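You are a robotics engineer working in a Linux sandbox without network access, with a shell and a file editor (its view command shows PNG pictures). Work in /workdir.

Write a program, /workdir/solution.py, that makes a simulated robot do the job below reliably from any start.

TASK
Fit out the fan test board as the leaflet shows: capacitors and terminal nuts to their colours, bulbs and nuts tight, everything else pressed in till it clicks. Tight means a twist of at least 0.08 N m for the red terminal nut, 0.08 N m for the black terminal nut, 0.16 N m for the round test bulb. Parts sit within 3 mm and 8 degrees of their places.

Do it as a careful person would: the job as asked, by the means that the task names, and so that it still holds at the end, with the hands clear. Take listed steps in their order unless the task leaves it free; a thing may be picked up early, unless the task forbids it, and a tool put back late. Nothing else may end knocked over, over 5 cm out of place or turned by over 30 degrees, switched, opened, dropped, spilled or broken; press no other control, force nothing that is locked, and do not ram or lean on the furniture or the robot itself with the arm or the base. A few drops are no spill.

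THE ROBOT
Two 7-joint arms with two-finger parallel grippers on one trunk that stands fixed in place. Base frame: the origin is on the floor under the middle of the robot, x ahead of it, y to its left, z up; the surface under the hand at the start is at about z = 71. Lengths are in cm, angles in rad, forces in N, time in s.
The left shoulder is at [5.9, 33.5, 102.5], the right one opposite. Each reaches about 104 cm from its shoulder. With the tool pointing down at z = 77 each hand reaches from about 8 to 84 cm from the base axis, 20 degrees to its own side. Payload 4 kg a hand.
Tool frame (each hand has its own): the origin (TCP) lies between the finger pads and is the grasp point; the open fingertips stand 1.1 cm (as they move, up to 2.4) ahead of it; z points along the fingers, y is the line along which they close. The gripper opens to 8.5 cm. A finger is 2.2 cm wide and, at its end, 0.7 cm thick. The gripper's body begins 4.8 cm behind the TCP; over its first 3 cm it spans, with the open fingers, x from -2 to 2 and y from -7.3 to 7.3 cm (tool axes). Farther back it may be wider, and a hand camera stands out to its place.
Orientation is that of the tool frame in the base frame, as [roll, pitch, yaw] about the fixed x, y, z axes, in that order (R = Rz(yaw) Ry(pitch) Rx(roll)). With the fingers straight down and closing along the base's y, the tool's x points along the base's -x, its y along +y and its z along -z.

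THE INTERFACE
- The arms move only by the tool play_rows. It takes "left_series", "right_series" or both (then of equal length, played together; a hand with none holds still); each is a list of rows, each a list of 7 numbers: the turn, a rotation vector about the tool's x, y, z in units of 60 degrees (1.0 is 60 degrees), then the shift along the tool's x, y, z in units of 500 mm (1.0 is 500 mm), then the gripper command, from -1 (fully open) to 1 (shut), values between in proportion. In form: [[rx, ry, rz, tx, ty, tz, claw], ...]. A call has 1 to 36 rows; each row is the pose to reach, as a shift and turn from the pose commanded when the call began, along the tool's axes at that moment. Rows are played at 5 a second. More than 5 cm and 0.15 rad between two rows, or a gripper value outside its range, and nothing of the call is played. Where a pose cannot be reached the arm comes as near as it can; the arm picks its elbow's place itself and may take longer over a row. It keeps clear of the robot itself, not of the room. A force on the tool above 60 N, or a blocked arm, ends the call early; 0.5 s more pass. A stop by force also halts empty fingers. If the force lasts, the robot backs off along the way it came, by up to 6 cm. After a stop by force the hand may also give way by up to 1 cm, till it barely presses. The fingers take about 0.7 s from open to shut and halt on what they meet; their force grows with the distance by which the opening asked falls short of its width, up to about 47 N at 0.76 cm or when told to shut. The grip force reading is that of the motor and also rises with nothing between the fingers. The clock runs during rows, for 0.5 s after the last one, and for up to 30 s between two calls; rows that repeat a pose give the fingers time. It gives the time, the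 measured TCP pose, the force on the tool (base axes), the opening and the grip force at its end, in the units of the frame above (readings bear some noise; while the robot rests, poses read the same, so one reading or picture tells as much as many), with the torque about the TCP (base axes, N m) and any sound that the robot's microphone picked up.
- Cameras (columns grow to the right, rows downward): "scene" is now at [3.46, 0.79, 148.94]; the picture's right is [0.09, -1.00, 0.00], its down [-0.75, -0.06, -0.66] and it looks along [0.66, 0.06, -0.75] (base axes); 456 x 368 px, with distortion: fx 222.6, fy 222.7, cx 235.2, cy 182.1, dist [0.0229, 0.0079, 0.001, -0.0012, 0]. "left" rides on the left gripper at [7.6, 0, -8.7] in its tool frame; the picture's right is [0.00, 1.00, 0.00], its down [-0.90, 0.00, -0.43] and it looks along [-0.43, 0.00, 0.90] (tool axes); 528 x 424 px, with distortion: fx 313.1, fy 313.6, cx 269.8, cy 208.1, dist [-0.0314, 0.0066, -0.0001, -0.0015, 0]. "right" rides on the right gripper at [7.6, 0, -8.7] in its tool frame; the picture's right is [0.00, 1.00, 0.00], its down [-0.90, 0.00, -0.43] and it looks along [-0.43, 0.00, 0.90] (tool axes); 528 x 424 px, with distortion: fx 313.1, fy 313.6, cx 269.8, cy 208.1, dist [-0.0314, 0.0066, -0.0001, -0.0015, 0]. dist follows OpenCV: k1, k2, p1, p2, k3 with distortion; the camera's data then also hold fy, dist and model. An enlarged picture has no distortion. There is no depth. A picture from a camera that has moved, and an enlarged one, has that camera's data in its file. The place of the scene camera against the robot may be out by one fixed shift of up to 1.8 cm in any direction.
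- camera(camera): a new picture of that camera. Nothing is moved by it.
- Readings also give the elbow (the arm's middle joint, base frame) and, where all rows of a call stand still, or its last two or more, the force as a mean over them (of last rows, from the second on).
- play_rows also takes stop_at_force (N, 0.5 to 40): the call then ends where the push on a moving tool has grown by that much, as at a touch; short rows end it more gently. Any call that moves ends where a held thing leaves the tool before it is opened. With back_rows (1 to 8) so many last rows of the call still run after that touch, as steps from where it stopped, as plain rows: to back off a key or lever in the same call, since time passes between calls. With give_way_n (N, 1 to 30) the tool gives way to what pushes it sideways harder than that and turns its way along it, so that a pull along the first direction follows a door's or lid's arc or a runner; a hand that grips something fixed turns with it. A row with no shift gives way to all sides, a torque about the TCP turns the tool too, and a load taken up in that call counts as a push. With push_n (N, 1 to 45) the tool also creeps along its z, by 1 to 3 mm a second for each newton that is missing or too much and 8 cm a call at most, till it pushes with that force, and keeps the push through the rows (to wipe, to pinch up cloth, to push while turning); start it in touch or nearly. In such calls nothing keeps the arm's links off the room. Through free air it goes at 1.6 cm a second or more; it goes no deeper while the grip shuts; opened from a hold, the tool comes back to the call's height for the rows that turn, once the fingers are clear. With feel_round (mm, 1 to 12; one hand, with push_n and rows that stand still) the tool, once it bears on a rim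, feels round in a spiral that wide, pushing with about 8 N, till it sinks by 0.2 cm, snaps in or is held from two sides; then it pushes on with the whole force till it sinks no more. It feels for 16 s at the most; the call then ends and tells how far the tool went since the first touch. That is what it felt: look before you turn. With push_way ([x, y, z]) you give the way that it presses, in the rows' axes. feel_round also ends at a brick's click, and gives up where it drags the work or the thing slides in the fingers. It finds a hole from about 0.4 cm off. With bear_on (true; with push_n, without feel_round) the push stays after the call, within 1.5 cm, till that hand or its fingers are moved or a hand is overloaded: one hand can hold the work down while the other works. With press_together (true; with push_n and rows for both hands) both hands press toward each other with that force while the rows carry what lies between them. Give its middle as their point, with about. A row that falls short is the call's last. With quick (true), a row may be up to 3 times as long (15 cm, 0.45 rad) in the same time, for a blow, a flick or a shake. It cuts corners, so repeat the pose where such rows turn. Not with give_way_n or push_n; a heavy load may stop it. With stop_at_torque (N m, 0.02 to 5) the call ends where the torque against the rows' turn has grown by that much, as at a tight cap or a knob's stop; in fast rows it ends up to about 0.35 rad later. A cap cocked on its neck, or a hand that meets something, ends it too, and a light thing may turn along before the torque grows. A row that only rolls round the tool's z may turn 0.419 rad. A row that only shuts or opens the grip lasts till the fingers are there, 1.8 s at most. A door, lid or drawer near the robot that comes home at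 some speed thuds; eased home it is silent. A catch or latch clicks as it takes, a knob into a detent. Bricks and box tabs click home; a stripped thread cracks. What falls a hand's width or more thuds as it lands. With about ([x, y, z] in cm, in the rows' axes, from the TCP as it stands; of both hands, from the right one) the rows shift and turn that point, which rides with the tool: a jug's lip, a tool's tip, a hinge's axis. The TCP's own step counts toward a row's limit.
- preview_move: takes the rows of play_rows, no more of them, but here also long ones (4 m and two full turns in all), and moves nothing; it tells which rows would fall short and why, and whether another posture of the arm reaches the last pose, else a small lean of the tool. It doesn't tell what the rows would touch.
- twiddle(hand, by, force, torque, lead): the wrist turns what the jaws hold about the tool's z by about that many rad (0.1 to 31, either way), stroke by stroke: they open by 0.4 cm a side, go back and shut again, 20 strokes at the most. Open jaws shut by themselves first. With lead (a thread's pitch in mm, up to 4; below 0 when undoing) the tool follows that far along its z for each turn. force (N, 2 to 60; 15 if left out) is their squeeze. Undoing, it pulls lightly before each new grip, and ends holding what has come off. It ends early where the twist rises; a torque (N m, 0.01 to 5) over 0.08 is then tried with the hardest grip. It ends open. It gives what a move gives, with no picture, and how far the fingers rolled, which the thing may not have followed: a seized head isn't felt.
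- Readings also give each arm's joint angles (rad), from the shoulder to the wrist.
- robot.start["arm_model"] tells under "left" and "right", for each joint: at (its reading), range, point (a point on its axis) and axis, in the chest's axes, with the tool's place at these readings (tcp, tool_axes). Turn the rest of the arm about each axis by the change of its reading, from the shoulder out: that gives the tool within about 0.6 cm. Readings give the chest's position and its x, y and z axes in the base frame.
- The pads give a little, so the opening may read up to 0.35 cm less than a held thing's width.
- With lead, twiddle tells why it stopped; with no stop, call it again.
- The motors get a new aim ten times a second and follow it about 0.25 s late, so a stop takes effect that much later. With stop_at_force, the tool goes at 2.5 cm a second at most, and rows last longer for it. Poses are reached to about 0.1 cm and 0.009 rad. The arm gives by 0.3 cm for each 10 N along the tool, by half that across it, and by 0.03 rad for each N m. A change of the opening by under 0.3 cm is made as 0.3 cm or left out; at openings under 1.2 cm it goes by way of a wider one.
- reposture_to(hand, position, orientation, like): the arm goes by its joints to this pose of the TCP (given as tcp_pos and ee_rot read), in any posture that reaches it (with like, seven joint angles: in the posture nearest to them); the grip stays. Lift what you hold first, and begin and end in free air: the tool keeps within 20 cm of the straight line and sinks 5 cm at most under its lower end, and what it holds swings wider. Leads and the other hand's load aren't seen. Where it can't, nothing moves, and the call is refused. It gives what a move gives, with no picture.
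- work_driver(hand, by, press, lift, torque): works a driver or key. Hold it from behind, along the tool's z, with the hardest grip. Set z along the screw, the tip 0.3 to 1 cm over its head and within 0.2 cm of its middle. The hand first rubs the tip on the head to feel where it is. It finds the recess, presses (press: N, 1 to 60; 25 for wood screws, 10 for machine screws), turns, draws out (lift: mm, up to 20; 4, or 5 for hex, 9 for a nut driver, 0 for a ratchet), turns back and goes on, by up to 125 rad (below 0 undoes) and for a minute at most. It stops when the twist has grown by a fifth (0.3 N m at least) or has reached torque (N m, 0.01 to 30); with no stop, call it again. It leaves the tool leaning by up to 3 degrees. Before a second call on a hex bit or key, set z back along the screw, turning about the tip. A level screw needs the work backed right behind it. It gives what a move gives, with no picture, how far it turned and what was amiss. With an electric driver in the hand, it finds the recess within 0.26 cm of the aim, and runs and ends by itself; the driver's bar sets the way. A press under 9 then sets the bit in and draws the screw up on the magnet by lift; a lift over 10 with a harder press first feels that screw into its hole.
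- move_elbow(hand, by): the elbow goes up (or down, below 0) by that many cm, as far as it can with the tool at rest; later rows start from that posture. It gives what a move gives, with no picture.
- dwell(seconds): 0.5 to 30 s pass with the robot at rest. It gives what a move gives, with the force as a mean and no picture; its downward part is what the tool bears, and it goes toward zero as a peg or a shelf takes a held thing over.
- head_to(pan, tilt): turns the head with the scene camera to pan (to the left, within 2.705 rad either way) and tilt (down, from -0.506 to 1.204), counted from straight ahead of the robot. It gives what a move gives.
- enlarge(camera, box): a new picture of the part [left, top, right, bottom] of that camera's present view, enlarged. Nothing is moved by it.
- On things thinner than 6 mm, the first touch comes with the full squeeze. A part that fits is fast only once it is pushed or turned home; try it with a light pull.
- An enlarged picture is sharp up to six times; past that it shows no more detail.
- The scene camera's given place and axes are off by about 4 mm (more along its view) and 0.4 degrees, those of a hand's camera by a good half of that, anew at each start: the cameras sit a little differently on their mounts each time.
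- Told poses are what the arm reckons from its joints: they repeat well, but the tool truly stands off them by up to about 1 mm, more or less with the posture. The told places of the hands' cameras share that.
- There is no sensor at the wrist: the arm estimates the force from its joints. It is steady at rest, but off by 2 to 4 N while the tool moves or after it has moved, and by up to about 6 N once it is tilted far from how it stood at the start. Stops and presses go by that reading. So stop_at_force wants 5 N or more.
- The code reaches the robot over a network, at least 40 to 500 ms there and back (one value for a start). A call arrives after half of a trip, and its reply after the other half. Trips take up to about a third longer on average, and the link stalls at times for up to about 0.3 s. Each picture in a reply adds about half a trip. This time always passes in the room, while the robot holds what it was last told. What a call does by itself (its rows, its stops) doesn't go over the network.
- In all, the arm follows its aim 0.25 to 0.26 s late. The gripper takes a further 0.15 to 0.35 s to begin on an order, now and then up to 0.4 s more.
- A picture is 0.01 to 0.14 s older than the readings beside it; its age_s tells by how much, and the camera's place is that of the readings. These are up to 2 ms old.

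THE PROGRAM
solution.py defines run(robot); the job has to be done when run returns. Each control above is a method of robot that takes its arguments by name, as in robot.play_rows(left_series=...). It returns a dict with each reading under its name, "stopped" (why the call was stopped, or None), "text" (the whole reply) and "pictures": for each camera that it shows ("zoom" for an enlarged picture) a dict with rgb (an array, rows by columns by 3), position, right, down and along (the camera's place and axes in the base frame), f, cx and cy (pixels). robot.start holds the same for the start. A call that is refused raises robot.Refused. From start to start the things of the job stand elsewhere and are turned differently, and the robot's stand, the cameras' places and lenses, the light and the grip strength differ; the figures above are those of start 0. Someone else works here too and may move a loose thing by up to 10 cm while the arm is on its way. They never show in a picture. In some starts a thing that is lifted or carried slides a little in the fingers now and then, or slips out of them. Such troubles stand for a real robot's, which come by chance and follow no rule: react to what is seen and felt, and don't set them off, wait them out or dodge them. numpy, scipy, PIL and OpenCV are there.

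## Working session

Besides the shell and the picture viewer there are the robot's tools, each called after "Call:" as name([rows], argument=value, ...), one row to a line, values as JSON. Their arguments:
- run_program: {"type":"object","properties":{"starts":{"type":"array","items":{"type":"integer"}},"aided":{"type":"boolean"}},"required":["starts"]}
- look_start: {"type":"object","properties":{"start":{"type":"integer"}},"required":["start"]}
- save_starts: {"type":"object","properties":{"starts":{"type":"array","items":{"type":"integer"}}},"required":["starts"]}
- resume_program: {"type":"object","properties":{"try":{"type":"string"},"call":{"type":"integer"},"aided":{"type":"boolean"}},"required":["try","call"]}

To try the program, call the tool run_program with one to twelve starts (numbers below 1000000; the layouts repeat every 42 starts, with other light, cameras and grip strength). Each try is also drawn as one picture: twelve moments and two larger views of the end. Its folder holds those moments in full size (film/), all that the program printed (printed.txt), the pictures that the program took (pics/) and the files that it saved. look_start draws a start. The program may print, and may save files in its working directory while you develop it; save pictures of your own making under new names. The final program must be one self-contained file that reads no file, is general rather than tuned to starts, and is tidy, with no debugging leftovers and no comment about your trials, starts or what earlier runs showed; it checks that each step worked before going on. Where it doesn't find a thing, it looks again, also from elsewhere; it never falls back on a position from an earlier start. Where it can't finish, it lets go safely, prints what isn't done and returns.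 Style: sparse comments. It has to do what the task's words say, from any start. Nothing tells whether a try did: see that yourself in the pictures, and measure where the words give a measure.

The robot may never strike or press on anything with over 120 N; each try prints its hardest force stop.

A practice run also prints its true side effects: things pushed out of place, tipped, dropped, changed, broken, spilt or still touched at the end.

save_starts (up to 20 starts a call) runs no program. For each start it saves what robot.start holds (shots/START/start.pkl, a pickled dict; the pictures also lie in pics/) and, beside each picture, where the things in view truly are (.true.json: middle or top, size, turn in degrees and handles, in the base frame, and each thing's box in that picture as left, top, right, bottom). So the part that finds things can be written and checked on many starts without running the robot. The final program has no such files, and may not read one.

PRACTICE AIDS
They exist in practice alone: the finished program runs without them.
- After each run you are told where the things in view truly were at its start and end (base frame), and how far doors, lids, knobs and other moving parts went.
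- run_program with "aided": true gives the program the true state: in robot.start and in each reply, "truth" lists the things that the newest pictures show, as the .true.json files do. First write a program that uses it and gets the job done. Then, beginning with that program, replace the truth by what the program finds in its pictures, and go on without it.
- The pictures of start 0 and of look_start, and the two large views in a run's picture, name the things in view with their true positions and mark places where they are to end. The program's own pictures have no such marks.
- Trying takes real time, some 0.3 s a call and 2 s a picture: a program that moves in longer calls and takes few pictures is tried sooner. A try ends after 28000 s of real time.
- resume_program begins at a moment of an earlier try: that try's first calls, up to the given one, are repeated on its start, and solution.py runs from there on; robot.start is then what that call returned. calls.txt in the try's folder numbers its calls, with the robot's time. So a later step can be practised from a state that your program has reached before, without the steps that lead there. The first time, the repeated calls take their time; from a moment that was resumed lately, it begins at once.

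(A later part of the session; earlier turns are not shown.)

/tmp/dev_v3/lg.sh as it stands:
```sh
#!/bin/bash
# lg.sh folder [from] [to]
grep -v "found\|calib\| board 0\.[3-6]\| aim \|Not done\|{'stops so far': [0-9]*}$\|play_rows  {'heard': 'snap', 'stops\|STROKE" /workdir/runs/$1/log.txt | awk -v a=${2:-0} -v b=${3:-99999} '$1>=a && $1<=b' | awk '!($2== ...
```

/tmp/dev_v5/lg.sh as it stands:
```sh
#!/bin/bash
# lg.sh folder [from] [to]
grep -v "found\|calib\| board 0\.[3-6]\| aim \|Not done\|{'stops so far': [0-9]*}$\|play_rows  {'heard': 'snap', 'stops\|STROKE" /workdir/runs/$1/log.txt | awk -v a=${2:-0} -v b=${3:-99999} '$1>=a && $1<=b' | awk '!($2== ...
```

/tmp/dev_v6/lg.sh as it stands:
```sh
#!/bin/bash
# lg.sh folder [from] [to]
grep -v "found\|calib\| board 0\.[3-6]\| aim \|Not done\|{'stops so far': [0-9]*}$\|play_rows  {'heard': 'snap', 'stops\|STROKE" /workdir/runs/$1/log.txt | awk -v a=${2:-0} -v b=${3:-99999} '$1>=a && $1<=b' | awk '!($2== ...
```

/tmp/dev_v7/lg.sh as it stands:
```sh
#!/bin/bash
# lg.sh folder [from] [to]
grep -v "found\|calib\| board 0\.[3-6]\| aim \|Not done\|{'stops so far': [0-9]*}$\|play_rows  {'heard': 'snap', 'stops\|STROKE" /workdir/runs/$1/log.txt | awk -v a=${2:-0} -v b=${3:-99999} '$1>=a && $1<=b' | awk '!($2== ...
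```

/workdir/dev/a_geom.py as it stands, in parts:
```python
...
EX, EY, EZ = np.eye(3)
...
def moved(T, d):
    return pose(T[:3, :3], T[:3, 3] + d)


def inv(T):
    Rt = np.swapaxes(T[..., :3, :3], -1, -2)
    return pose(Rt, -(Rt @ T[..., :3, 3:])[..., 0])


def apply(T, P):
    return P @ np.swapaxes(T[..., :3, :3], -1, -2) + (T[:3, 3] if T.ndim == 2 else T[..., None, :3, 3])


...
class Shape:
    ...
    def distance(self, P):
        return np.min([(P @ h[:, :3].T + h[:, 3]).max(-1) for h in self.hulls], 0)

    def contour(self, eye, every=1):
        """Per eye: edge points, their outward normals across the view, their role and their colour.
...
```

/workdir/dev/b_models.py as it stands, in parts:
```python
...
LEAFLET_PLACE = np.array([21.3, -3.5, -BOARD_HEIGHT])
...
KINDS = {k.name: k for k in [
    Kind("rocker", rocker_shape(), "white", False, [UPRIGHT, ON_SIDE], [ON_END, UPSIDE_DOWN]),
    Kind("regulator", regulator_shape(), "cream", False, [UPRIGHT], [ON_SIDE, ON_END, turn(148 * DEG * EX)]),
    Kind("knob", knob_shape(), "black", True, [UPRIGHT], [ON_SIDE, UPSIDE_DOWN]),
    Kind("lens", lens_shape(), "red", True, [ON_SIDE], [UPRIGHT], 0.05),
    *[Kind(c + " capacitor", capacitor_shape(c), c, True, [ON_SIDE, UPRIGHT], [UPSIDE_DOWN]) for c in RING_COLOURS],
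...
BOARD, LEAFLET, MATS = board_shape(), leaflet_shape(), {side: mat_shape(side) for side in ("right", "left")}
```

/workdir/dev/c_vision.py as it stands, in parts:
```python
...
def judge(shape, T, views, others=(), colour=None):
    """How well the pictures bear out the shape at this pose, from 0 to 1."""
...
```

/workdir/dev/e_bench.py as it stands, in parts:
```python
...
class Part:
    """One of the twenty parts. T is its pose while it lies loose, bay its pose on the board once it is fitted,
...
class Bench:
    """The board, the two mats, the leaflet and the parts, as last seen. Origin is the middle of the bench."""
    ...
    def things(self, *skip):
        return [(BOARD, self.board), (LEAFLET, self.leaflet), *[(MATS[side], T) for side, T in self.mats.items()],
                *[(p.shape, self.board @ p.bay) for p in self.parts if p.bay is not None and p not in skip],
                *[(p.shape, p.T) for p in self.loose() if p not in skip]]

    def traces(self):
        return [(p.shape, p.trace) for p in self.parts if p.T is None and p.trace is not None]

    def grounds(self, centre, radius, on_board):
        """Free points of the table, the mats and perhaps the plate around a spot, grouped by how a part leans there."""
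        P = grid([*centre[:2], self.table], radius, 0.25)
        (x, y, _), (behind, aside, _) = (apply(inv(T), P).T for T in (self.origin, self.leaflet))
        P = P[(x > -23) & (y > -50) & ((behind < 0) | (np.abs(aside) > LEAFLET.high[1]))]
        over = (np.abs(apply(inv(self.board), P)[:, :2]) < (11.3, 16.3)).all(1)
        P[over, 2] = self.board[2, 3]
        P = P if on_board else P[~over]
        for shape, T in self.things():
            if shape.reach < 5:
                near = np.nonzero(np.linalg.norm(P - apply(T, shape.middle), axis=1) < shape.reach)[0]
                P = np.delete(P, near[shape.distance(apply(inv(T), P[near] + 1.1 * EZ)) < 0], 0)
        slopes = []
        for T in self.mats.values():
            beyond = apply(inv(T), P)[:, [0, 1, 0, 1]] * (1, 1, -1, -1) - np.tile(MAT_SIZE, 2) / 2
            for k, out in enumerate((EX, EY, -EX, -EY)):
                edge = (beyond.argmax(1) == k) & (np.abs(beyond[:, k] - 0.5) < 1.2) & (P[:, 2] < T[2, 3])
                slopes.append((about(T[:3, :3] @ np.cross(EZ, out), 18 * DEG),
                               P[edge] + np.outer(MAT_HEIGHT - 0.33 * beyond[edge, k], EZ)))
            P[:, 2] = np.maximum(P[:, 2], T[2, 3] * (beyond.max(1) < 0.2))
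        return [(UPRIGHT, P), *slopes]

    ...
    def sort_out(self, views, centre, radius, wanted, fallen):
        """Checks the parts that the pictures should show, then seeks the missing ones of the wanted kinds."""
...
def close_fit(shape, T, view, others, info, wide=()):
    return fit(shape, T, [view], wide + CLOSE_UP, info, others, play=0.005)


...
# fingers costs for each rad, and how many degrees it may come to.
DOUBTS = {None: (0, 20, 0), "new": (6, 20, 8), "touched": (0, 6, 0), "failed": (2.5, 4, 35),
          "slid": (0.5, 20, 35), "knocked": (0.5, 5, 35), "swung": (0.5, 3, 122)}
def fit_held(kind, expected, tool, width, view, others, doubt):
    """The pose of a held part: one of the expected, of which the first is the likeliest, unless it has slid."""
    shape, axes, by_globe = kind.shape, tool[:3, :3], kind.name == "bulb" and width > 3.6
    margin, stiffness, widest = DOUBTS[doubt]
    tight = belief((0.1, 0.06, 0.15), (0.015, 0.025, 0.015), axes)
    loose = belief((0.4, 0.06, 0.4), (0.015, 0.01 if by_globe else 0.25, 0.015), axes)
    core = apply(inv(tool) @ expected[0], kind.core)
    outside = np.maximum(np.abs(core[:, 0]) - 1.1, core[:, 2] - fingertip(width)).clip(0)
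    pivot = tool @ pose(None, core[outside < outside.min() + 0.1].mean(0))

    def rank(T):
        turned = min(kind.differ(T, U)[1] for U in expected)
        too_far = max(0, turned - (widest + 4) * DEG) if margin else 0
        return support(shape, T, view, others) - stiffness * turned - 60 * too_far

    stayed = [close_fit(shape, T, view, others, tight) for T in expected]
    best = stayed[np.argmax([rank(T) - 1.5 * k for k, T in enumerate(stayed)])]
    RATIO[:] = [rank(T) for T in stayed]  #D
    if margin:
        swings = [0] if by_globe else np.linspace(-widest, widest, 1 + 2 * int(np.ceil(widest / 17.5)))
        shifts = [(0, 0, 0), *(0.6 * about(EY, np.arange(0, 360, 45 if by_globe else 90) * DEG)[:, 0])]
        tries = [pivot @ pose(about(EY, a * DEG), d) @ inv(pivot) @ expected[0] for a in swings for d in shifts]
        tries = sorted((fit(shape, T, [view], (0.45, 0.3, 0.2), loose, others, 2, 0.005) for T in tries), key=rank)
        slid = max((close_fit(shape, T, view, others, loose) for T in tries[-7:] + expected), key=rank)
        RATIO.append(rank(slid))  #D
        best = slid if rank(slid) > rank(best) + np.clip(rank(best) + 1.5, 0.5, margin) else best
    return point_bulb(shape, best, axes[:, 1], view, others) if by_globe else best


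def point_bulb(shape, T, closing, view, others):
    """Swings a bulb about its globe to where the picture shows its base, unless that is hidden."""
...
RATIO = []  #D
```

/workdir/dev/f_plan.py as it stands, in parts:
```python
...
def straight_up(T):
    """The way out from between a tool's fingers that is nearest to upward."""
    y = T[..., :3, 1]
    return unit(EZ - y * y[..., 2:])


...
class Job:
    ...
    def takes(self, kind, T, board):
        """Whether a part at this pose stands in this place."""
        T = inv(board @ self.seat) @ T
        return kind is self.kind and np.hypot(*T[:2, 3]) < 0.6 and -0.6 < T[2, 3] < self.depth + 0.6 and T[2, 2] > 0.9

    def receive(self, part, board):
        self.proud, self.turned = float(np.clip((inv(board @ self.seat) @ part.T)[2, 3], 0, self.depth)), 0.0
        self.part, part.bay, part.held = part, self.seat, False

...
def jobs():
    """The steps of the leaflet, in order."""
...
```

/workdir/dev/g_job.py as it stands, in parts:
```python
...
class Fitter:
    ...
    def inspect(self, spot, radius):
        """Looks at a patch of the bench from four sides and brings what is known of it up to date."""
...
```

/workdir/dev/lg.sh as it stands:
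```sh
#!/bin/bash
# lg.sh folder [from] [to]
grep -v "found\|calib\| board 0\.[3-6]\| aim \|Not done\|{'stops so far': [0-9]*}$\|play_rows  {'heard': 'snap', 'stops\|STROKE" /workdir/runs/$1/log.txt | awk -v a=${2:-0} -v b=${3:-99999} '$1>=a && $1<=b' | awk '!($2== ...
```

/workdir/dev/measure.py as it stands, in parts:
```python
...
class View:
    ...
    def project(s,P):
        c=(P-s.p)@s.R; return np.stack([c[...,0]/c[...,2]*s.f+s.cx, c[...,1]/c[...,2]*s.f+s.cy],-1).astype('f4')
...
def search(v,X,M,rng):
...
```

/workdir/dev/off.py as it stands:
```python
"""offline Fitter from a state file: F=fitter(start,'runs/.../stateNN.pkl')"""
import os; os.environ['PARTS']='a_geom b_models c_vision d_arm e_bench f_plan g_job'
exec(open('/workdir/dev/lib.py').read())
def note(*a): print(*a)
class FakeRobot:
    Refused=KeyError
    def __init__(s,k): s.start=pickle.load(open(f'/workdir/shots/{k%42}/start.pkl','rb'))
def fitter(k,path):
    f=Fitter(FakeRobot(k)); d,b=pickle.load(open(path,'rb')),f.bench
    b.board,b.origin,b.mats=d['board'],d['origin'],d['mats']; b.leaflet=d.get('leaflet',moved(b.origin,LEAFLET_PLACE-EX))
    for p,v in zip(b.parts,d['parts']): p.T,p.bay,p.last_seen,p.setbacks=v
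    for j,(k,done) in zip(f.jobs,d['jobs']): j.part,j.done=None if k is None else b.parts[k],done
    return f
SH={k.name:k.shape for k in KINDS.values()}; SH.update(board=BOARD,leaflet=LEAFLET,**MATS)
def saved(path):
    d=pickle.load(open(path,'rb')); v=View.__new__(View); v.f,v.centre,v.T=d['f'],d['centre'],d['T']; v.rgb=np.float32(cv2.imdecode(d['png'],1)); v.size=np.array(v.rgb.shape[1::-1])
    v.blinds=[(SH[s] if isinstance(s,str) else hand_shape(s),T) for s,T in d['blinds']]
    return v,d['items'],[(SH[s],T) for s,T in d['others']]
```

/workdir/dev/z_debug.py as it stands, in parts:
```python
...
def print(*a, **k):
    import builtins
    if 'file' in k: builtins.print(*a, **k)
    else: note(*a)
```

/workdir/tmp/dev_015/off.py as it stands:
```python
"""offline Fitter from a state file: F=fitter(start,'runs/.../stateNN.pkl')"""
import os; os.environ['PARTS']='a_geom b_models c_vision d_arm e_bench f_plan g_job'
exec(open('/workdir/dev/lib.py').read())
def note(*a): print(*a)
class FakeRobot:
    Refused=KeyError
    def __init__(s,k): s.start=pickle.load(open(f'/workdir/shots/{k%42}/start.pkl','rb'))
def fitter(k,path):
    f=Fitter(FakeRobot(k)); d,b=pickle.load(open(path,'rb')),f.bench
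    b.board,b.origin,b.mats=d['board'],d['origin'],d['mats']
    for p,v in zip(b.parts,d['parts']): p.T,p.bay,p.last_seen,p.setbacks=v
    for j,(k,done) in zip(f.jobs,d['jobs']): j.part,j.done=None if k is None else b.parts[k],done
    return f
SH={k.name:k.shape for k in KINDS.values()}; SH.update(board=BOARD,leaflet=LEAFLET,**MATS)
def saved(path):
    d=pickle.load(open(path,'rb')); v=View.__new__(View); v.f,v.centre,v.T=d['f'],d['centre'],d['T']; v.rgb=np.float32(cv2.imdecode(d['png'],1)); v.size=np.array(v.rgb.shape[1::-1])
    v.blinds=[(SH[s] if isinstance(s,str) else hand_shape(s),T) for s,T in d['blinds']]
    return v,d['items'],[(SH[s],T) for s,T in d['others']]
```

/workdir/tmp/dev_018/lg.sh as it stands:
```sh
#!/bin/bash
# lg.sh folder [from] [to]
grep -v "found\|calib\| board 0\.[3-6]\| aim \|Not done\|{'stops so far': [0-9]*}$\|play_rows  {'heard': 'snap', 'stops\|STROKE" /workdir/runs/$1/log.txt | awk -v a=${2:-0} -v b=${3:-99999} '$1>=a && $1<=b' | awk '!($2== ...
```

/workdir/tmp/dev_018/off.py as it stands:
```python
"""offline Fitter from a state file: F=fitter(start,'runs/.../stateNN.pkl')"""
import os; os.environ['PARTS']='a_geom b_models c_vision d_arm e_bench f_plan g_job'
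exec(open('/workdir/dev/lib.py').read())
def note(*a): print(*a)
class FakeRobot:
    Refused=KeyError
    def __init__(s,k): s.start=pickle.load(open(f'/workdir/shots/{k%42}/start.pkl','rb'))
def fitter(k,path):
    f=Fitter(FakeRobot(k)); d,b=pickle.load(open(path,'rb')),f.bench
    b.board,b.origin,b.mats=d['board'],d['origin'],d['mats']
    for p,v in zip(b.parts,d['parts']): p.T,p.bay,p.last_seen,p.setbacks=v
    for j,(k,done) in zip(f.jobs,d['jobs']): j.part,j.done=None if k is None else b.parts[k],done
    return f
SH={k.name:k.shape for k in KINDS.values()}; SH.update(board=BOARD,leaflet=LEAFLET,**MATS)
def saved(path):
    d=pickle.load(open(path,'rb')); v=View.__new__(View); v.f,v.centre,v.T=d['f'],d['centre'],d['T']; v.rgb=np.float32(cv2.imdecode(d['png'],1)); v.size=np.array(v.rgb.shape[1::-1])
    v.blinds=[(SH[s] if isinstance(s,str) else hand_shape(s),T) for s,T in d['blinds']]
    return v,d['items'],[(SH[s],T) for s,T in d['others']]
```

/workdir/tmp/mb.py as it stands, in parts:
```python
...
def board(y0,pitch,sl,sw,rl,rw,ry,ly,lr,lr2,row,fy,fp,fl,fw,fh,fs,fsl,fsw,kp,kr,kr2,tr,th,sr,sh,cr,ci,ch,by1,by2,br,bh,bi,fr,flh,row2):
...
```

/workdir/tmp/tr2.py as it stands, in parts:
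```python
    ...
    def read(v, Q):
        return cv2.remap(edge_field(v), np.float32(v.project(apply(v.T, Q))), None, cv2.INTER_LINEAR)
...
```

```bash
cd /workdir && cat > tmp/failed.py <<'E'
import glob,re
for f in sorted(glob.glob('/workdir/runs/0[12][0-9]_*/log.txt')):
    job='';w='';tilt=''
    L=open(f).read().splitlines()
    for i,l in enumerate(L):
        if '=====' in l: job=' '.join(l.split()[3:5])
        m=re.search(r'> (pick|insert|shift|set down|hand over) \w+ \S+ w (\S+)',l)
        if m: w=m.group(2); act=m.group(1)
        if 'in hand' in l and re.search(r' (failed|touched) (failed|knocked|swung)',l):
            br=re.findall(r'\[([^\]]*)\]',l)
            try: d=[float(x) for x in br[2].split()]; r=[float(x) for x in br[3].split()]
            except: continue
            nxt=[x for x in L[i:] if 'TOUCH' in x or 'SETBACK' in x or 'PUSHED' in x or 'FELT' in x][:2]
            print(f.split('/')[-2],l.split()[0],job[:10].ljust(10),w,l.split()[4][:4],l.split()[5][:4],'g',br[0],'r',br[1],'dx %.2f dz %.2f rot %.0f'%(d[0],d[2],r[1]),'|',' '.join(' '.join(x.split()[1:4]) for x in nxt))
E
python3 tmp/failed.py | sed 's/  */ /g' | cut -c1-170
```

```text
023_start20 415.3 rocker at 2.2 fail fail g 0.46 0.46 r 4. 2.7 11.6 dx -0.24 dz 0.08 rot -11 | TOUCH rocker -0.04 FELT -0.69 [-0.07
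023_start20 933.4 green capa 2.4 touc knoc g 0.48 0.55 r 12.6 18. dx -0.08 dz -0.25 rot -7 | TOUCH fuse -0.51 PUSHED fuse [
023_start22 884.3 fuse at 4.6 touc knoc g 0.52 0.68 r 9.5 11.7 dx 0.43 dz -0.53 rot -10 | TOUCH fuse 0.44 FELT 0.39 [-0.17
023_start22 886.9 fuse at 4.6 fail fail g 0.61 0.61 r 9.5 6.1 10. dx -0.00 dz -0.01 rot -0 | TOUCH fuse 0.44 FELT 0.39 [-0.17
023_start22 903.6 fuse at 4.6 fail fail g 0.89 0.89 r 10.6 9.1 11.8 dx -0.01 dz -0.03 rot 0 | TOUCH fuse 0.4 FELT 0.37 [-0.07
023_start22 924.0 fuse at 2.0 fail fail g 0.69 0.69 r 12.6 16.7 16.4 dx -0.39 dz 0.59 rot 10 | TOUCH fuse -0.65 PUSHED fuse [
023_start23 866.0 green capa 2.4 fail fail g 0.39 0.39 r 18. 9.3 18.2 dx 0.00 dz -0.01 rot 0 | TOUCH green capacitor FELT -0.8 [-0.04
023_start28 1114.7 fuse at 1.2 fail fail g 0.88 0.88 r -3.8 -4.6 0.9 dx 0.16 dz 0.62 rot 30 | SETBACK the right TOUCH fuse 0.39
023_start28 1147.5 fuse at 4.6 fail fail g 0.71 0.71 r 6.6 -1.8 15.6 dx 0.04 dz 0.71 rot -27 | TOUCH fuse 0.39 FELT -0.24 [-0.23
023_start28 1243.1 fuse at 2.0 fail fail g 0.59 0.59 r 4.1 3.7 6.6 dx -0.01 dz -0.00 rot 0 | TOUCH fuse 0.3 FELT -0.21 [-0.16
023_start28 1256.0 fuse at 2.0 fail fail g 0.96 0.96 r 4. 4.6 6.8 dx -0.07 dz 0.22 rot 2 | TOUCH fuse 0.21 FELT -0.48 [-0.24
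023_start30 635.0 white capa 2.4 fail fail g 0.38 0.38 r -5.7 -5.2 -2.9 dx -0.09 dz 0.67 rot 10 | SETBACK the left TOUCH white capacitor
026_start68 193.7 rocker at 2.2 touc knoc g 0.4 0.48 r 10.2 11.9 dx 0.03 dz -0.06 rot -2 | PUSHED rocker [ SETBACK the rocker
026_start68 1904.1 bulb at 4.5 fail knoc g 0.15 0.21 r -14.9 -15.1 -3.2 dx 0.21 dz -0.57 rot 10 | TOUCH bulb 0.31 FELT 0.28 [0.31
026_start68 1935.8 bulb at 4.5 fail fail g 0.37 0.37 r 14. -10.3 12.6 dx 0.01 dz -0.03 rot 0 | TOUCH bulb 0.29 FELT 0.31 [-0.02
026_start68 1961.8 bulb at 4.5 fail fail g 0.82 0.82 r 11.5 -11.6 9.7 dx 0.02 dz -0.05 rot 1 | TOUCH bulb 0.28 FELT 0.38 [0.36
026_start68 1989.6 bulb at 4.5 fail fail g 0.71 0.71 r 6.7 -12.2 6.1 dx 0.07 dz -0.08 rot 3 | TOUCH bulb 0.28 FELT 0.26 [-0.15
026_start68 2018.0 bulb at 4.5 fail fail g 0.67 0.67 r 10. -10.2 4.9 dx 0.01 dz -0.06 rot 0 | TOUCH bulb 0.31 FELT 0.37 [-0.18
026_start68 2043.9 bulb at 4.5 fail fail g 0.92 0.92 r 8.4 -9.8 5.7 dx -0.00 dz -0.04 rot 0 | TOUCH bulb 0.29 FELT 0.22 [0.26
026_start68 2077.5 bulb at 4.5 fail fail g 0.25 0.25 r 3.5 -15.4 5.9 dx 0.08 dz -0.10 rot 2 | SETBACK the bulb SETBACK the fingers
026_start71 340.6 rocker at 2.2 fail fail g 0.37 0.37 r 2.6 6.9 12. dx -0.52 dz 0.07 rot -24 | TOUCH rocker -0.02 FELT -0.58 [
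026_start72 353.3 rocker at 2.2 touc knoc g 0.29 0.44 r 13. 14.8 dx 0.00 dz 0.23 rot -1 | PUSHED rocker [ TOUCH rocker -0.44
029_start128 1005.2 fuse at 2.0 fail fail g 0.41 0.41 r 6.5 6.3 7.1 dx -0.00 dz -0.01 rot 0 | TOUCH fuse 0.08 FELT -0.56 [-0.56
029_start130 827.7 green capa 2.4 touc knoc g 0.61 0.71 r 26.4 20.3 dx 0.05 dz 0.11 rot 0 | TOUCH green capacitor FELT -0.67 [0.65
029_start130 830.2 green capa 2.4 fail fail g 0.95 0.95 r 24.2 13.9 22.7 dx 0.00 dz -0.01 rot -0 | TOUCH green capacitor FELT -0.67 [0.65
029_start130 848.3 green capa 2.4 fail fail g 0.96 0.97 r 20.9 14. 22.6 dx 0.02 dz 0.02 rot -0 | TOUCH green capacitor FELT -0.69 [0.62
029_start130 875.2 green capa 2.4 fail fail g 0.87 0.87 r 14.1 14.9 24.5 dx -0.19 dz -0.49 rot -12 | TOUCH green capacitor PUSHED green capacitor
029_start136 365.9 rocker at 2.2 fail fail g 0.53 0.55 r 4.8 4.8 12.1 dx -0.25 dz 0.46 rot -2 | TOUCH rocker -0.68 PUSHED rocker [
029_start136 743.3 yellow cap 2.4 touc knoc g 0.85 0.95 r 21.2 26.6 dx 0.06 dz 0.11 rot 0 | PUSHED yellow capacitor TOUCH blue capacitor
029_start136 1069.0 fuse at 4.6 fail fail g 0.79 0.79 r 11.5 6.3 13.5 dx -0.00 dz -0.00 rot -0 | TOUCH fuse -0.11 FELT -0.28 [-0.05
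029_start136 1095.8 fuse at 4.6 fail fail g 0.88 0.88 r 9.1 4.4 12.9 dx -0.81 dz 0.47 rot -16 | TOUCH fuse -0.44 PUSHED fuse [
029_start136 2123.2 fuse at 2.0 fail fail g 0.35 0.36 r 6.3 6.1 6.4 dx -0.02 dz -0.03 rot 0 | TOUCH fuse 0.19 FELT 0.09 [-0.37
029_start136 2149.4 fuse at 2.0 fail fail g 0.86 0.9 r 5.2 5.8 6.5 dx -0.02 dz -0.03 rot 0 | TOUCH fuse 0.15 FELT 0.17 [
029_start136 2183.9 fuse at 2.0 fail fail g 0.56 0.56 r 6.6 5.8 6.7 dx -0.01 dz -0.04 rot 0 | TOUCH fuse 0.21 FELT 0.12 [-0.19
029_start136 2213.4 fuse at 2.0 fail fail g 0.88 0.88 r 8.5 8.1 8.6 dx 0.00 dz -0.01 rot -0 | TOUCH fuse 0.2 FELT 0.04 [0.11
029_start136 2240.7 fuse at 2.0 fail fail g 0.92 0.92 r 8. 8.4 8.5 dx 0.00 dz -0.02 rot -0 | TOUCH fuse 0.04 FELT 0.07 [0.06
029_start136 2402.3 fuse at 1.2 fail fail g 0.39 0.39 r 5.5 5.6 6.2 dx 0.00 dz -0.00 rot 0 | TOUCH fuse 0.12 FELT 0.09 [0.13
029_start136 2423.2 fuse at 1.2 fail fail g 0.97 0.97 r 5.5 5.4 6.7 dx 0.00 dz -0.00 rot 0 | TOUCH fuse 0.08 FELT 0.09 [0.55
029_start136 2450.7 fuse at 1.2 fail fail g 0.51 0.51 r 5.2 5.1 6.7 dx 0.01 dz -0.01 rot 0 | TOUCH fuse 0.15 FELT 0.09 [0.26
029_start136 2473.0 fuse at 1.2 fail fail g 0.87 0.87 r 4.9 4.9 5.8 dx -0.01 dz -0.01 rot 0 | TOUCH fuse 0.16 FELT 0.09 [-0.12
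029_start136 2493.3 fuse at 1.2 fail fail g 0.93 0.93 r 5. 5.1 6.4 dx -0.01 dz -0.00 rot 0 | TOUCH fuse 0.15 FELT 0.06 [-0.14
029_start136 3643.9 fuse at 2.0 fail fail g 0.39 0.42 r 0.3 -0.8 2.8 dx -0.21 dz 0.01 rot -11 | TOUCH fuse 0.47 FELT 0.46 [-0.66
029_start136 3675.2 fuse at 2.0 fail fail g 0.65 0.65 r 2.3 -0.3 4.3 dx 0.04 dz 0.04 rot -0 | TOUCH fuse 0.41 FELT 0.42 [-0.15
029_start136 3697.3 fuse at 2.0 fail fail g 0.89 0.89 r 2. -1. 2.3 dx -0.00 dz 0.01 rot 0 | TOUCH fuse 0.38 FELT 0.38 [
029_start136 3721.4 fuse at 2.0 fail fail g 0.85 0.85 r 3.8 -0.5 4. dx -0.01 dz 0.00 rot 0 | TOUCH fuse 0.41 FELT 0.42 [-0.79
029_start136 3749.9 fuse at 2.0 fail fail g 0.84 0.84 r 2.7 0.9 2.8 dx -0.03 dz -0.04 rot 0 | TOUCH fuse 0.42 FELT 0.47 [-0.31
029_start136 3775.6 fuse at 2.0 fail fail g 0.88 0.88 r 3.7 -0.9 4.6 dx -0.01 dz -0.00 rot -0 | TOUCH fuse 0.4 FELT 0.41 [-0.19
```

```bash
cd /workdir && cat > tmp/fusefelt.py <<'E'
import glob,re,numpy as np,collections
R=collections.defaultdict(list)
for f in sorted(glob.glob('/workdir/runs/02[2369]_*/log.txt')):
    L=open(f).read().splitlines(); job='';first=False
    for i,l in enumerate(L):
        if '=====' in l: job=l.split()[3]; first=True
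        m=re.search(r"> insert (\w+) \S+ w (\S+) .*'tilt', (\d+)",l)
        if m: side,w,tilt=m.groups()
        if job=='fuse' and 'TOUCH' in l and first:
            first=False
            h=float(l.split()[3]); nxt=L[i+1:i+4]
            fe=next((x for x in nxt if 'FELT' in x),None)
            pu=next((x for x in L[i+1:] if 'PUSHED' in x or 'TOUCH' in x or '=====' in x),'')
            ok='PUSHED' in pu
            off=[float(x) for x in re.search(r'\[([^\]]*)\]',fe or l).group(1).split()]
            R[(side,w,int(tilt)>20)].append((h,fe is not None,ok,*off))
for k,v in sorted(R.items()):
    v=np.array(v,float); print(k,len(v),'felt',v[:,1].sum(),'first ok',v[:,2].sum(),'mean',v[v[:,2]>0,3:].mean(0).round(2),'sd',v[v[:,2]>0,3:].std(0).round(2),'h direct',np.median(v[v[:,1]==0,0]))
E
python3 tmp/fusefelt.py 2>/dev/null
```

```text
('left', '2.0', False) 41 felt 14.0 first ok 37.0 mean [-0.07 -0.  ] sd [0.17 0.04] h direct -0.48
('left', '4.6', False) 39 felt 19.0 first ok 37.0 mean [ 0.01 -0.  ] sd [0.06 0.06] h direct -0.505
('right', '2.0', False) 46 felt 24.0 first ok 44.0 mean [-0.06 -0.01] sd [0.17 0.07] h direct -0.475
('right', '4.6', False) 4 felt 3.0 first ok 4.0 mean [-0.05  0.02] sd [0.02 0.15] h direct -0.35
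```

```bash
cd /workdir && python3 - <<'E'
exec(open('/workdir/dev/off.py').read())
import glob
ims=[]
for f in sorted(glob.glob('runs/029_start136/dbg/1139.4_*inspect.pkl')):
    v,items,_=saved(f); b=dict(items)['board']; c=v.project(apply(b,np.array([-7.2,9.5,1.5]))).astype(int)
    im=cv2.getRectSubPix(np.uint8(v.rgb[...,::-1].clip(0,255)),(170,170),tuple(map(float,c))); ims.append(cv2.resize(im,None,fx=2.2,fy=2.2,interpolation=cv2.INTER_CUBIC))
cv2.imwrite('tmp/a.png',np.hstack(ims))
E
W=150 dev/lg.sh 029_start136 1900 4000 | grep -E "=====|SETBACK|inspect|TOUCH|PUSHED|> pick" | awk '{print}' | cut -c1-110 | grep -v "TOUCH fuse" | head -70
```

```text
 2045.0 SETBACK the fuse does not get to its place
 2045.0 ===== 13 fuse at (-7.2, 13.0) on the board cpu 120 real 2691
 2045.0 > pick left 3.6 w 4.6 ([52.6, 0. , 73.4]), 'tilt', 0) 0.5
 2174.5 SETBACK the fuse does not go in
 2263.4 SETBACK the fuse does not go in
 2288.7 inspect [52.61 0. 71.01] missing []
 2320.6 > pick left 5.9 w 4.6 ([52.6, 1. , 73.4]), 'tilt', 0) 0.5
 2442.9 SETBACK the fuse does not go in
 2518.2 SETBACK the fuse does not go in
 2541.2 inspect [52.6 -4.96 71.02] missing []
 2541.2 > pick left 3.5 w 4.6 ([52.6, -7.1, 73.6]), 'tilt', 3) 0.5
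 2604.5 PUSHED fuse [ 0.09 -0.03 0.1 ] 0.68 True [-5.2 -3.9 26.4]
 2610.5 ===== 14 link at (-7.2, -0.4) on the board cpu 139 real 3744
 2610.5 > pick left 3.9 w 3.2 ([58.6, 12.8, 74.5]), 'tilt', 9) 0.5
 2678.3 TOUCH link -1.0 of 1.05 [0.05 0.04]
 2680.5 PUSHED link [0.05 0.04 0.03] 0.99 False [-3.6 -3.5 25.9]
 2701.4 ===== 15 link at (-7.2, -4.7) on the board cpu 142 real 3858
 2701.4 > pick left 7.9 w 3.5 ([63.8, 13.6, 74.3]), 'tilt', 4) 0.5
 2759.1 TOUCH link 0.25 of 1.05 [-0.01 0.03]
 2769.5 PUSHED link [ 0.03 -0.22 0.15] 0.1 True [-4. -2.5 24.6]
 2774.8 ===== 16 red nut at (-7.2, -9.2) on the board cpu 144 real 3957
 2774.8 > pick left 5.1 w 2.44 ([56.6, 19.8, 74.9]), 'tilt', 1) 0.5
 2785.1 > pick left 5.1 w 2.44 ([56.8, 20.1, 74.8]), 'tilt', 1) 0.5
 2811.4 > pick right 1.6 w 2.44 ([56.5, 15. , 74.5]), 'tilt', 0) 0.5
 2842.8 TOUCH red nut -0.61 of 1.25 [-0.02 -0.02]
 2987.8 ===== 17 black nut at (-7.2, -13.5) on the board cpu 147 real 4225
 2987.8 > pick right 1.1 w 2.44 ([52.6, 8.3, 74.4]), 'tilt', 1) 0.5
 3015.8 TOUCH black nut -0.53 of 1.25 [0.01 0.06]
 3160.1 ===== 18 bulb at (7.2, 5.5) on the board cpu 148 real 4501
 3160.1 > pick right 3.0 w 4.5 ([73.5, 14.1, 77.9]), 'tilt', 31) 0.5
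 3164.9 SETBACK the bulb is not where it was
 3182.7 inspect [73.87 14.35 71. ] missing []
 3182.7 > pick left 3.2 w 4.5 ([73.7, 24.1, 77.7]), 'tilt', 27) 0.5
 3214.6 TOUCH bulb -1.24 of 2.15 [0.07 0.07]
 3406.4 ===== 19 bulb at (7.2, 12.2) on the board cpu 155 real 4851
 3406.4 > pick left 3.0 w 4.5 ([73.9, 14.8, 77.7]), 'tilt', 30) 0.5
 3438.4 TOUCH bulb -1.19 of 2.15 [0.04 0.04]
 3601.6 ===== 12 fuse at (-7.2, 8.8) on the board cpu 158 real 5144
 3601.6 > pick left 6.6 w 2.0 ([55.7, 0.5, 74.7]), 'tilt', 47) 0.5
 3718.2 SETBACK the fuse does not go in
 3796.0 SETBACK the fuse does not go in
 3825.6 inspect [52.74 -3. 71. ] missing []
 3825.6 > pick left 3.9 w 2.0 ([53.5, -3. , 74. ]), 'tilt', 15) 0.5
 3897.1 PUSHED fuse [ 0.01 -0.04 0.05] 0.98 True [-2. -2.9 23.3]
 3901.9 ===== 20 None cpu 167 real 5786
```

View /workdir/tmp/a.png

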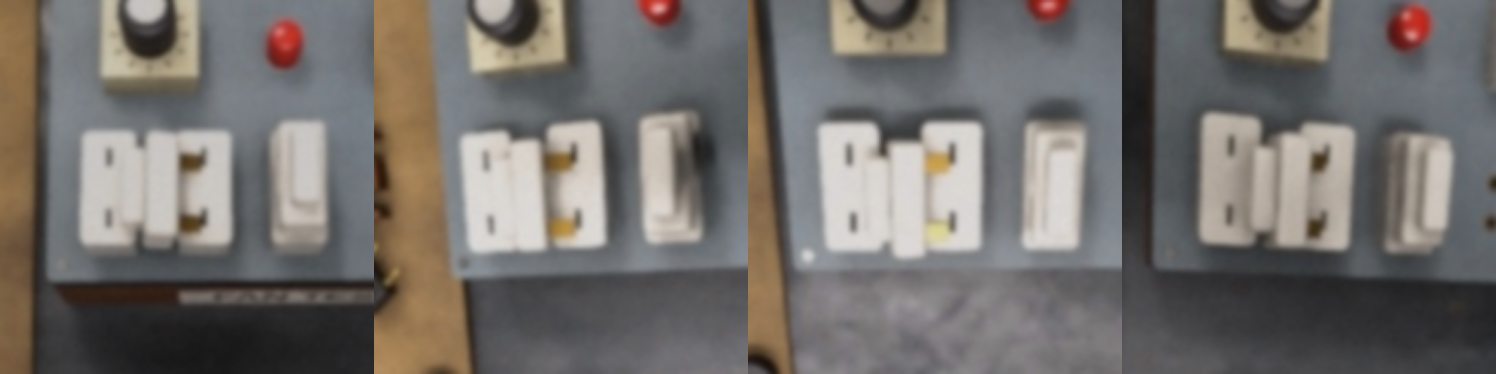

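```bash
cd /workdir; W=170 dev/lg.sh 029_start136 2045 2330 | head -60
```

```text
 2045.0 SETBACK the fuse does not get to its place
 2045.0 ===== 13 fuse at (-7.2, 13.0) on the board cpu 120 real 2691
 2045.0 > pick left 3.6 w 4.6 ([52.6, 0. , 73.4]), 'tilt', 0) 0.5
 2046.8 sees 0.43 [0.03 0.02]
 2055.0 > hand over right 3.3 w 2.0 0.5
 2060.1 in hand 0.36 None slid [0.18 0.37] [15.6 11.6] [0.08 0.01 0.19] [-0. 0.5 0. ] SLID
 2070.9 taker sees 0.48 [0.01 0.09 0. ]
 2083.8 in hand 0.09 new new [7.8 7.7] [0.02 0. 0.04] [ 0. -0. -0.] 
 2083.8 > insert right 1.0 w 2.0 ([63.1, 2. , 79.6]), 'tilt', 0) 0.5
 2101.7 TOUCH fuse 0.2 of 1.1 [-0.04 0.08]
 2118.9 ! right play_rows {'the right tool went since the first touch': [0.14, 0.32, -0.04]}
 2121.1 FELT 0.11 [0.15 0.37]
 2127.9 TOUCH fuse 0.19 of 1.1 [0.05 0.09]
 2145.1 ! right play_rows {'the right tool went since the first touch': [-0.4, -0.06, -0.08]}
 2147.3 FELT 0.09 [-0.37 0.11]
 2153.9 TOUCH fuse 0.15 of 1.1 [-0.05 0.06]
 2171.2 ! right play_rows {'the right tool went since the first touch': [0.27, -0.36, 0.07]}
 2173.4 FELT 0.17 [ 0.21 -0.25]
 2174.5 SETBACK the fuse does not go in
 2176.8 PULL rose 0.55 [-0.1 -0.6 -2.4]
 2177.6 > insert right 1.0 w 2.0 ([63.2, 2. , 79.6]), 'tilt', 0) 0.5
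 2191.2 TOUCH fuse 0.21 of 1.1 [-0.02 0.09]
 2208.4 ! right play_rows {'the right tool went since the first touch': [-0.06, 0.0, -0.06]}
 2210.6 FELT 0.12 [-0.19 0.14]
 2218.1 TOUCH fuse 0.2 of 1.1 [0.04 0.15]
 2235.5 ! right play_rows {'the right tool went since the first touch': [0.07, 0.82, -0.11]}
 2237.7 FELT 0.04 [0.11 0.99]
 2245.4 TOUCH fuse 0.04 of 1.1 [0. 0.16]
 2260.2 ! right play_rows {'the right tool went since the first touch': [0.05, 1.03, 0.0]}
 2262.4 FELT 0.07 [0.06 1.18]
 2263.4 SETBACK the fuse does not go in
 2288.7 board moved [-0.52 -0.02 0. ] [-0. 0. 0.3]
 2288.7 inspect [52.61 0. 71.01] missing []
 2288.7 ways [(6.5, 'fuse'), (5.8, 'fuse'), (8.9, 'black nut')]
 2288.7 > shift right 1.3 w 4.6 ([52.7, 2.7, 73.8]), 'tilt', 13) 0.5
 2302.0 sees 0.48 [0.02 0.04]
 2311.4 > set down right 0.5 w 4.6 ([52.3, 1.5, 73.8]), 'tilt', 15) 0.5
 2320.6 > pick left 5.9 w 4.6 ([52.6, 1. , 73.4]), 'tilt', 0) 0.5
```

```bash
cd /workdir && cp -r dev /tmp/dev_v9 && python3 - <<'E'
s=open('dev/e_bench.py').read()
old='''    def traces(self):
        return [(p.shape, p.trace) for p in self.parts if p.T is None and p.trace is not None]
'''
new='''    def traces(self):
        """Where lost parts may still lie beside the board."""
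        return [(p.shape, p.trace) for p in self.parts if p.T is None and p.trace is not None
                and apply(p.trace, p.shape.middle)[2] < self.board[2, 3]]
'''
assert old in s; s=s.replace(old,new)
old='''        P = P if on_board else P[~over]
'''
new='''        by_fitting = P[over][BOARD.distance(apply(inv(self.board), P[over] + 1.3 * EZ)) < 1.0]
        P = np.vstack([P, by_fitting + 0.7 * EZ, by_fitting + 1.4 * EZ]) if on_board else P[~over]
'''
assert old in s; s=s.replace(old,new)
s=s.replace('"""Free points of the table, the mats and perhaps the plate around a spot, grouped by how a part leans there."""','"""Free points of the table, the mats and perhaps the board around a spot, grouped by how a part leans there."""')
old='''"failed": (2.5, 4, 35),'''
assert old in s; s=s.replace(old,'''"failed": (4.5, 4, 35),''')
old='''        slid = max((close_fit(shape, T, view, others, loose) for T in tries[-7:] + expected), key=rank)
        RATIO.append(rank(slid))  #D
        best = slid if rank(slid) > rank(best) + np.clip(rank(best) + 1.5, 0.5, margin) else best
'''
new='''        slid = max((close_fit(shape, T, view, others, loose) for T in tries[-7:] + expected), key=rank)
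        sagged = max((close_fit(shape, moved(expected[0], -d * straight_up(tool)), view, others, tight)
                      for d in (0.2, 0.35, 0.5, 0.7)), key=rank)
        RATIO.extend([rank(slid), rank(sagged)])  #D
        slid = sagged if rank(sagged) + 2 > rank(slid) else slid  # sinking under its weight is the likelier
        best = slid if rank(slid) > rank(best) + np.clip(rank(best) + 1.5, 0.5, margin) else best
'''
assert old in s; s=s.replace(old,new)
open('dev/e_bench.py','w').write(s)
E
cat > tmp/insp.py <<'E'
exec(open('/workdir/dev/off.py').read())
import glob,time,sys
def load(run,t):
    fs=sorted(glob.glob(f'/workdir/runs/{run}/dbg/{t}_*inspect.pkl')); vs=[saved(f) for f in fs]; items=vs[0][1]
    b=Bench(jobs()); d=pickle.load(open(sorted(glob.glob(f'/workdir/runs/{run}/dbg/state*.pkl'))[0],'rb'))
    b.origin=d['origin']; b.leaflet=moved(b.origin,LEAFLET_PLACE-EX); used=set()
    for n,T in items:
        if n=='board': b.board=T
        elif n in ('left','right'): b.mats[n]=T
        elif n!='leaflet':
            p=next(p for p in b.parts if p.kind.name==n and p not in used); used.add(p); p.T=T
            j=next((j for j in b.jobs if not j.part and j.takes(p.kind,T,b.board)),None)
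            if j: j.receive(p,b.board)
    return b,[v[0] for v in vs]
if __name__=='__main__':
    b,views=load('029_start136','1139.4'); t=time.time()
    miss=[p for p in b.parts if p.T is None]
    b.sort_out(views,np.array([63.12,-2.17,71]),13,KINDS,True)
    print(time.time()-t,[(p.kind.name,None if p.T is None else (apply(inv(b.board),p.centre).round(2),p.T[2,:3].round(2),p.score)) for p in miss])
    print([(round(s,2),apply(inv(b.board)@T,k.shape.middle).round(1)) for s,T,k in b.left_over[::-1][:6]])
E
python3 tmp/insp.py
```

```text
3.961287498474121 [('fuse', (array([-7.54, 10.69,  1.91]), array([-0.03,  0.99,  0.13]), np.float64(0.3291091256715488)))]
[(np.float64(0.31), array([-7.5, 13.1,  1.4])), (np.float64(0.3), array([-7.5, 13.2,  1.1])), (np.float64(0.29), array([-7.6, 11.2,  2.5])), (np.float64(0.22), array([-7. , 13. ,  1.7])), (np.float64(0.22), array([-7.4,  8.7,  1.8])), (np.float64(0.2), array([-7. ,  4.8,  1.3]))]
```

```bash
cd /workdir && cat > tmp/insp2.py <<'E'
__name__='x'
exec(open('/workdir/tmp/insp.py').read())
sets=sorted({(f.split('/')[3],f.split('/')[-1].split('_')[0]) for f in glob.glob('/workdir/runs/02[369]_*/dbg/*inspect.pkl')})
n=0
for run,t in sets:
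    l=[x for x in open(f'/workdir/runs/{run}/log.txt') if x.split()[0]==str(float(t)) and ' inspect ' in x]
    if not l: continue
    import re
    spot=np.array([float(x) for x in re.search(r'\[([^\]]*)\]',l[0]).group(1).split()])
    try: b,views=load(run,t)
    except Exception as e: continue
    if len(views)!=4 or np.abs(apply(inv(b.board),spot)[:2]).max()>16: continue
    n+=1
    if n%2: continue
    ghosts=[Part(KINDS[k]) for k in ('fuse','rocker','white capacitor','link','bulb','knob')]
    b.parts=[p for p in b.parts if p.T is not None]+ghosts
    t0=time.time(); b.sort_out(views,spot,13,KINDS,True)
    print(run,t,round(time.time()-t0),[(p.kind.name,apply(inv(b.board),p.centre).round(1).tolist(),round(float(p.score),2)) for p in ghosts if p.T is not None],flush=True)
E
timeout 560 python3 tmp/insp2.py
```

```text
023_start22 0501.6 10 []
023_start28 0886.4 11 [('rocker', [-6.7, 9.2, 2.5], 0.24)]
023_start28 2176.5 11 []
026_start68 0626.1 9 [('fuse', [-7.7, 3.1, 2.8], 0.39), ('knob', [-12.5, -13.9, -3.1], 0.27)]
026_start68 0663.0 11 [('rocker', [-6.3, 8.7, 3.3], 0.31), ('link', [-11.7, -5.4, 1.5], 0.26), ('knob', [-7.9, 6.8, 0.8], 0.28)]
026_start68 2280.0 8 [('fuse', [6.1, 4.0, 2.1], 0.3), ('knob', [-8.2, -21.7, -4.0], 0.24)]
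026_start68 2316.1 11 [('knob', [-7.3, 6.9, 1.9], 0.25)]
026_start68 2551.7 11 [('knob', [-6.6, 6.7, 1.9], 0.24)]
026_start68 2631.0 8 [('white capacitor', [6.8, 3.0, 2.4], 0.33)]
026_start68 2931.2 11 [('knob', [-7.0, 6.6, 1.1], 0.26)]
026_start68 3275.4 10 [('knob', [-0.4, -2.6, 1.1], 0.23)]
026_start72 0479.7 8 [('fuse', [-7.5, 12.5, 2.0], 0.29), ('rocker', [-7.9, 3.3, 3.0], 0.26), ('knob', [-12.8, -16.5, -3.1], 0.25)]
  FAITH yellow capacitor -0.1868367991401776 -0.1868367991401776
029_start140 0767.4 10 [('rocker', [-6.2, 12.8, 3.0], 0.43)]
029_start140 2122.7 10 []
029_start140 2313.2 10 []
029_start142 0546.6 12 [('rocker', [-6.5, 12.8, 2.6], 0.23)]
029_start148 0418.6 9 [('knob', [-1.2, -16.7, -2.8], 0.27)]
```

```bash
cd /workdir && cat > tmp/insp3.py <<'E'
__name__='x'
exec(open('/workdir/tmp/insp.py').read())
import re
ims=[]
for run,t,k in [('029_start140','0767.4','rocker'),('026_start68','0626.1','fuse'),('026_start68','0663.0','rocker'),('026_start72','0479.7','fuse'),('026_start68','2631.0','white capacitor')]:
    l=[x for x in open(f'/workdir/runs/{run}/log.txt') if x.split()[0]==str(float(t)) and ' inspect ' in x]
    spot=np.array([float(x) for x in re.search(r'\[([^\]]*)\]',l[0]).group(1).split()]); print(l[0].strip()[:150])
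    b,views=load(run,t); g=Part(KINDS[k]); b.parts=[p for p in b.parts if p.T is not None]+[g]
    b.sort_out(views,spot,13,KINDS,True); row=[]
    if g.T is None: continue
    print(g.score,g.T[2,:3].round(2),apply(inv(b.board),g.centre).round(1),[round(float(judge(g.shape,g.T,[v],b.things(g),g.kind.colour)),2) for v in views])
    for v in views:
        im=np.uint8(v.rgb[...,::-1].clip(0,255)); c=v.project(g.centre); z=cv2.resize(cv2.getRectSubPix(im,(110,90),tuple(map(float,c))),None,fx=3,fy=3,interpolation=cv2.INTER_CUBIC)
        P,M,role,_=g.shape.contour(apply(inv(g.T),v.eye))
        for q in v.project(apply(g.T,P[role>1])): cv2.circle(z,tuple(int(x) for x in (q-c)*3+(165,135)),1,(0,0,255),-1)
        row.append(z)
    ims.append(np.hstack(row))
cv2.imwrite('tmp/a.png',np.vstack(ims))
E
python3 tmp/insp3.py
```

```text
767.4 inspect [67.54 -0.99 71.  ] missing ['white capacitor', 'fuse']
  FAITH yellow capacitor -0.1868367991401776 -0.1868367991401776
0.43292987992975396 [0.03 0.02 1.  ] [-6.2 12.8  3. ] [0.37, 0.15, 0.39, 0.47]
626.1 inspect [49.64 16.7  71.  ] missing ['lens']
0.3911926515389887 [-0.    0.76  0.64] [-7.7  3.1  2.8] [0.11, 0.0, 0.0, 0.59]
663.0 inspect [67.55  9.05 71.  ] missing ['lens']
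0.3052602874878589 [-0.99 -0.   -0.11] [-6.3  8.7  3.2] [0.18, 0.63, 0.17, 0.16]
479.7 inspect [44.8  -1.06 71.01] missing []
0.29129274953711376 [ 0.05 -0.02  1.  ] [-7.5 12.5  2. ] [0.32, 0.23, 0.16, 0.01]
2631.0 inspect [49.55  9.05 71.  ] missing ['lens', 'bulb', 'bulb']
0.32593533991258306 [-0.  1. -0.] [6.8 3.  2.4] [0.38, 0.07, 0.01, 0.26]
```

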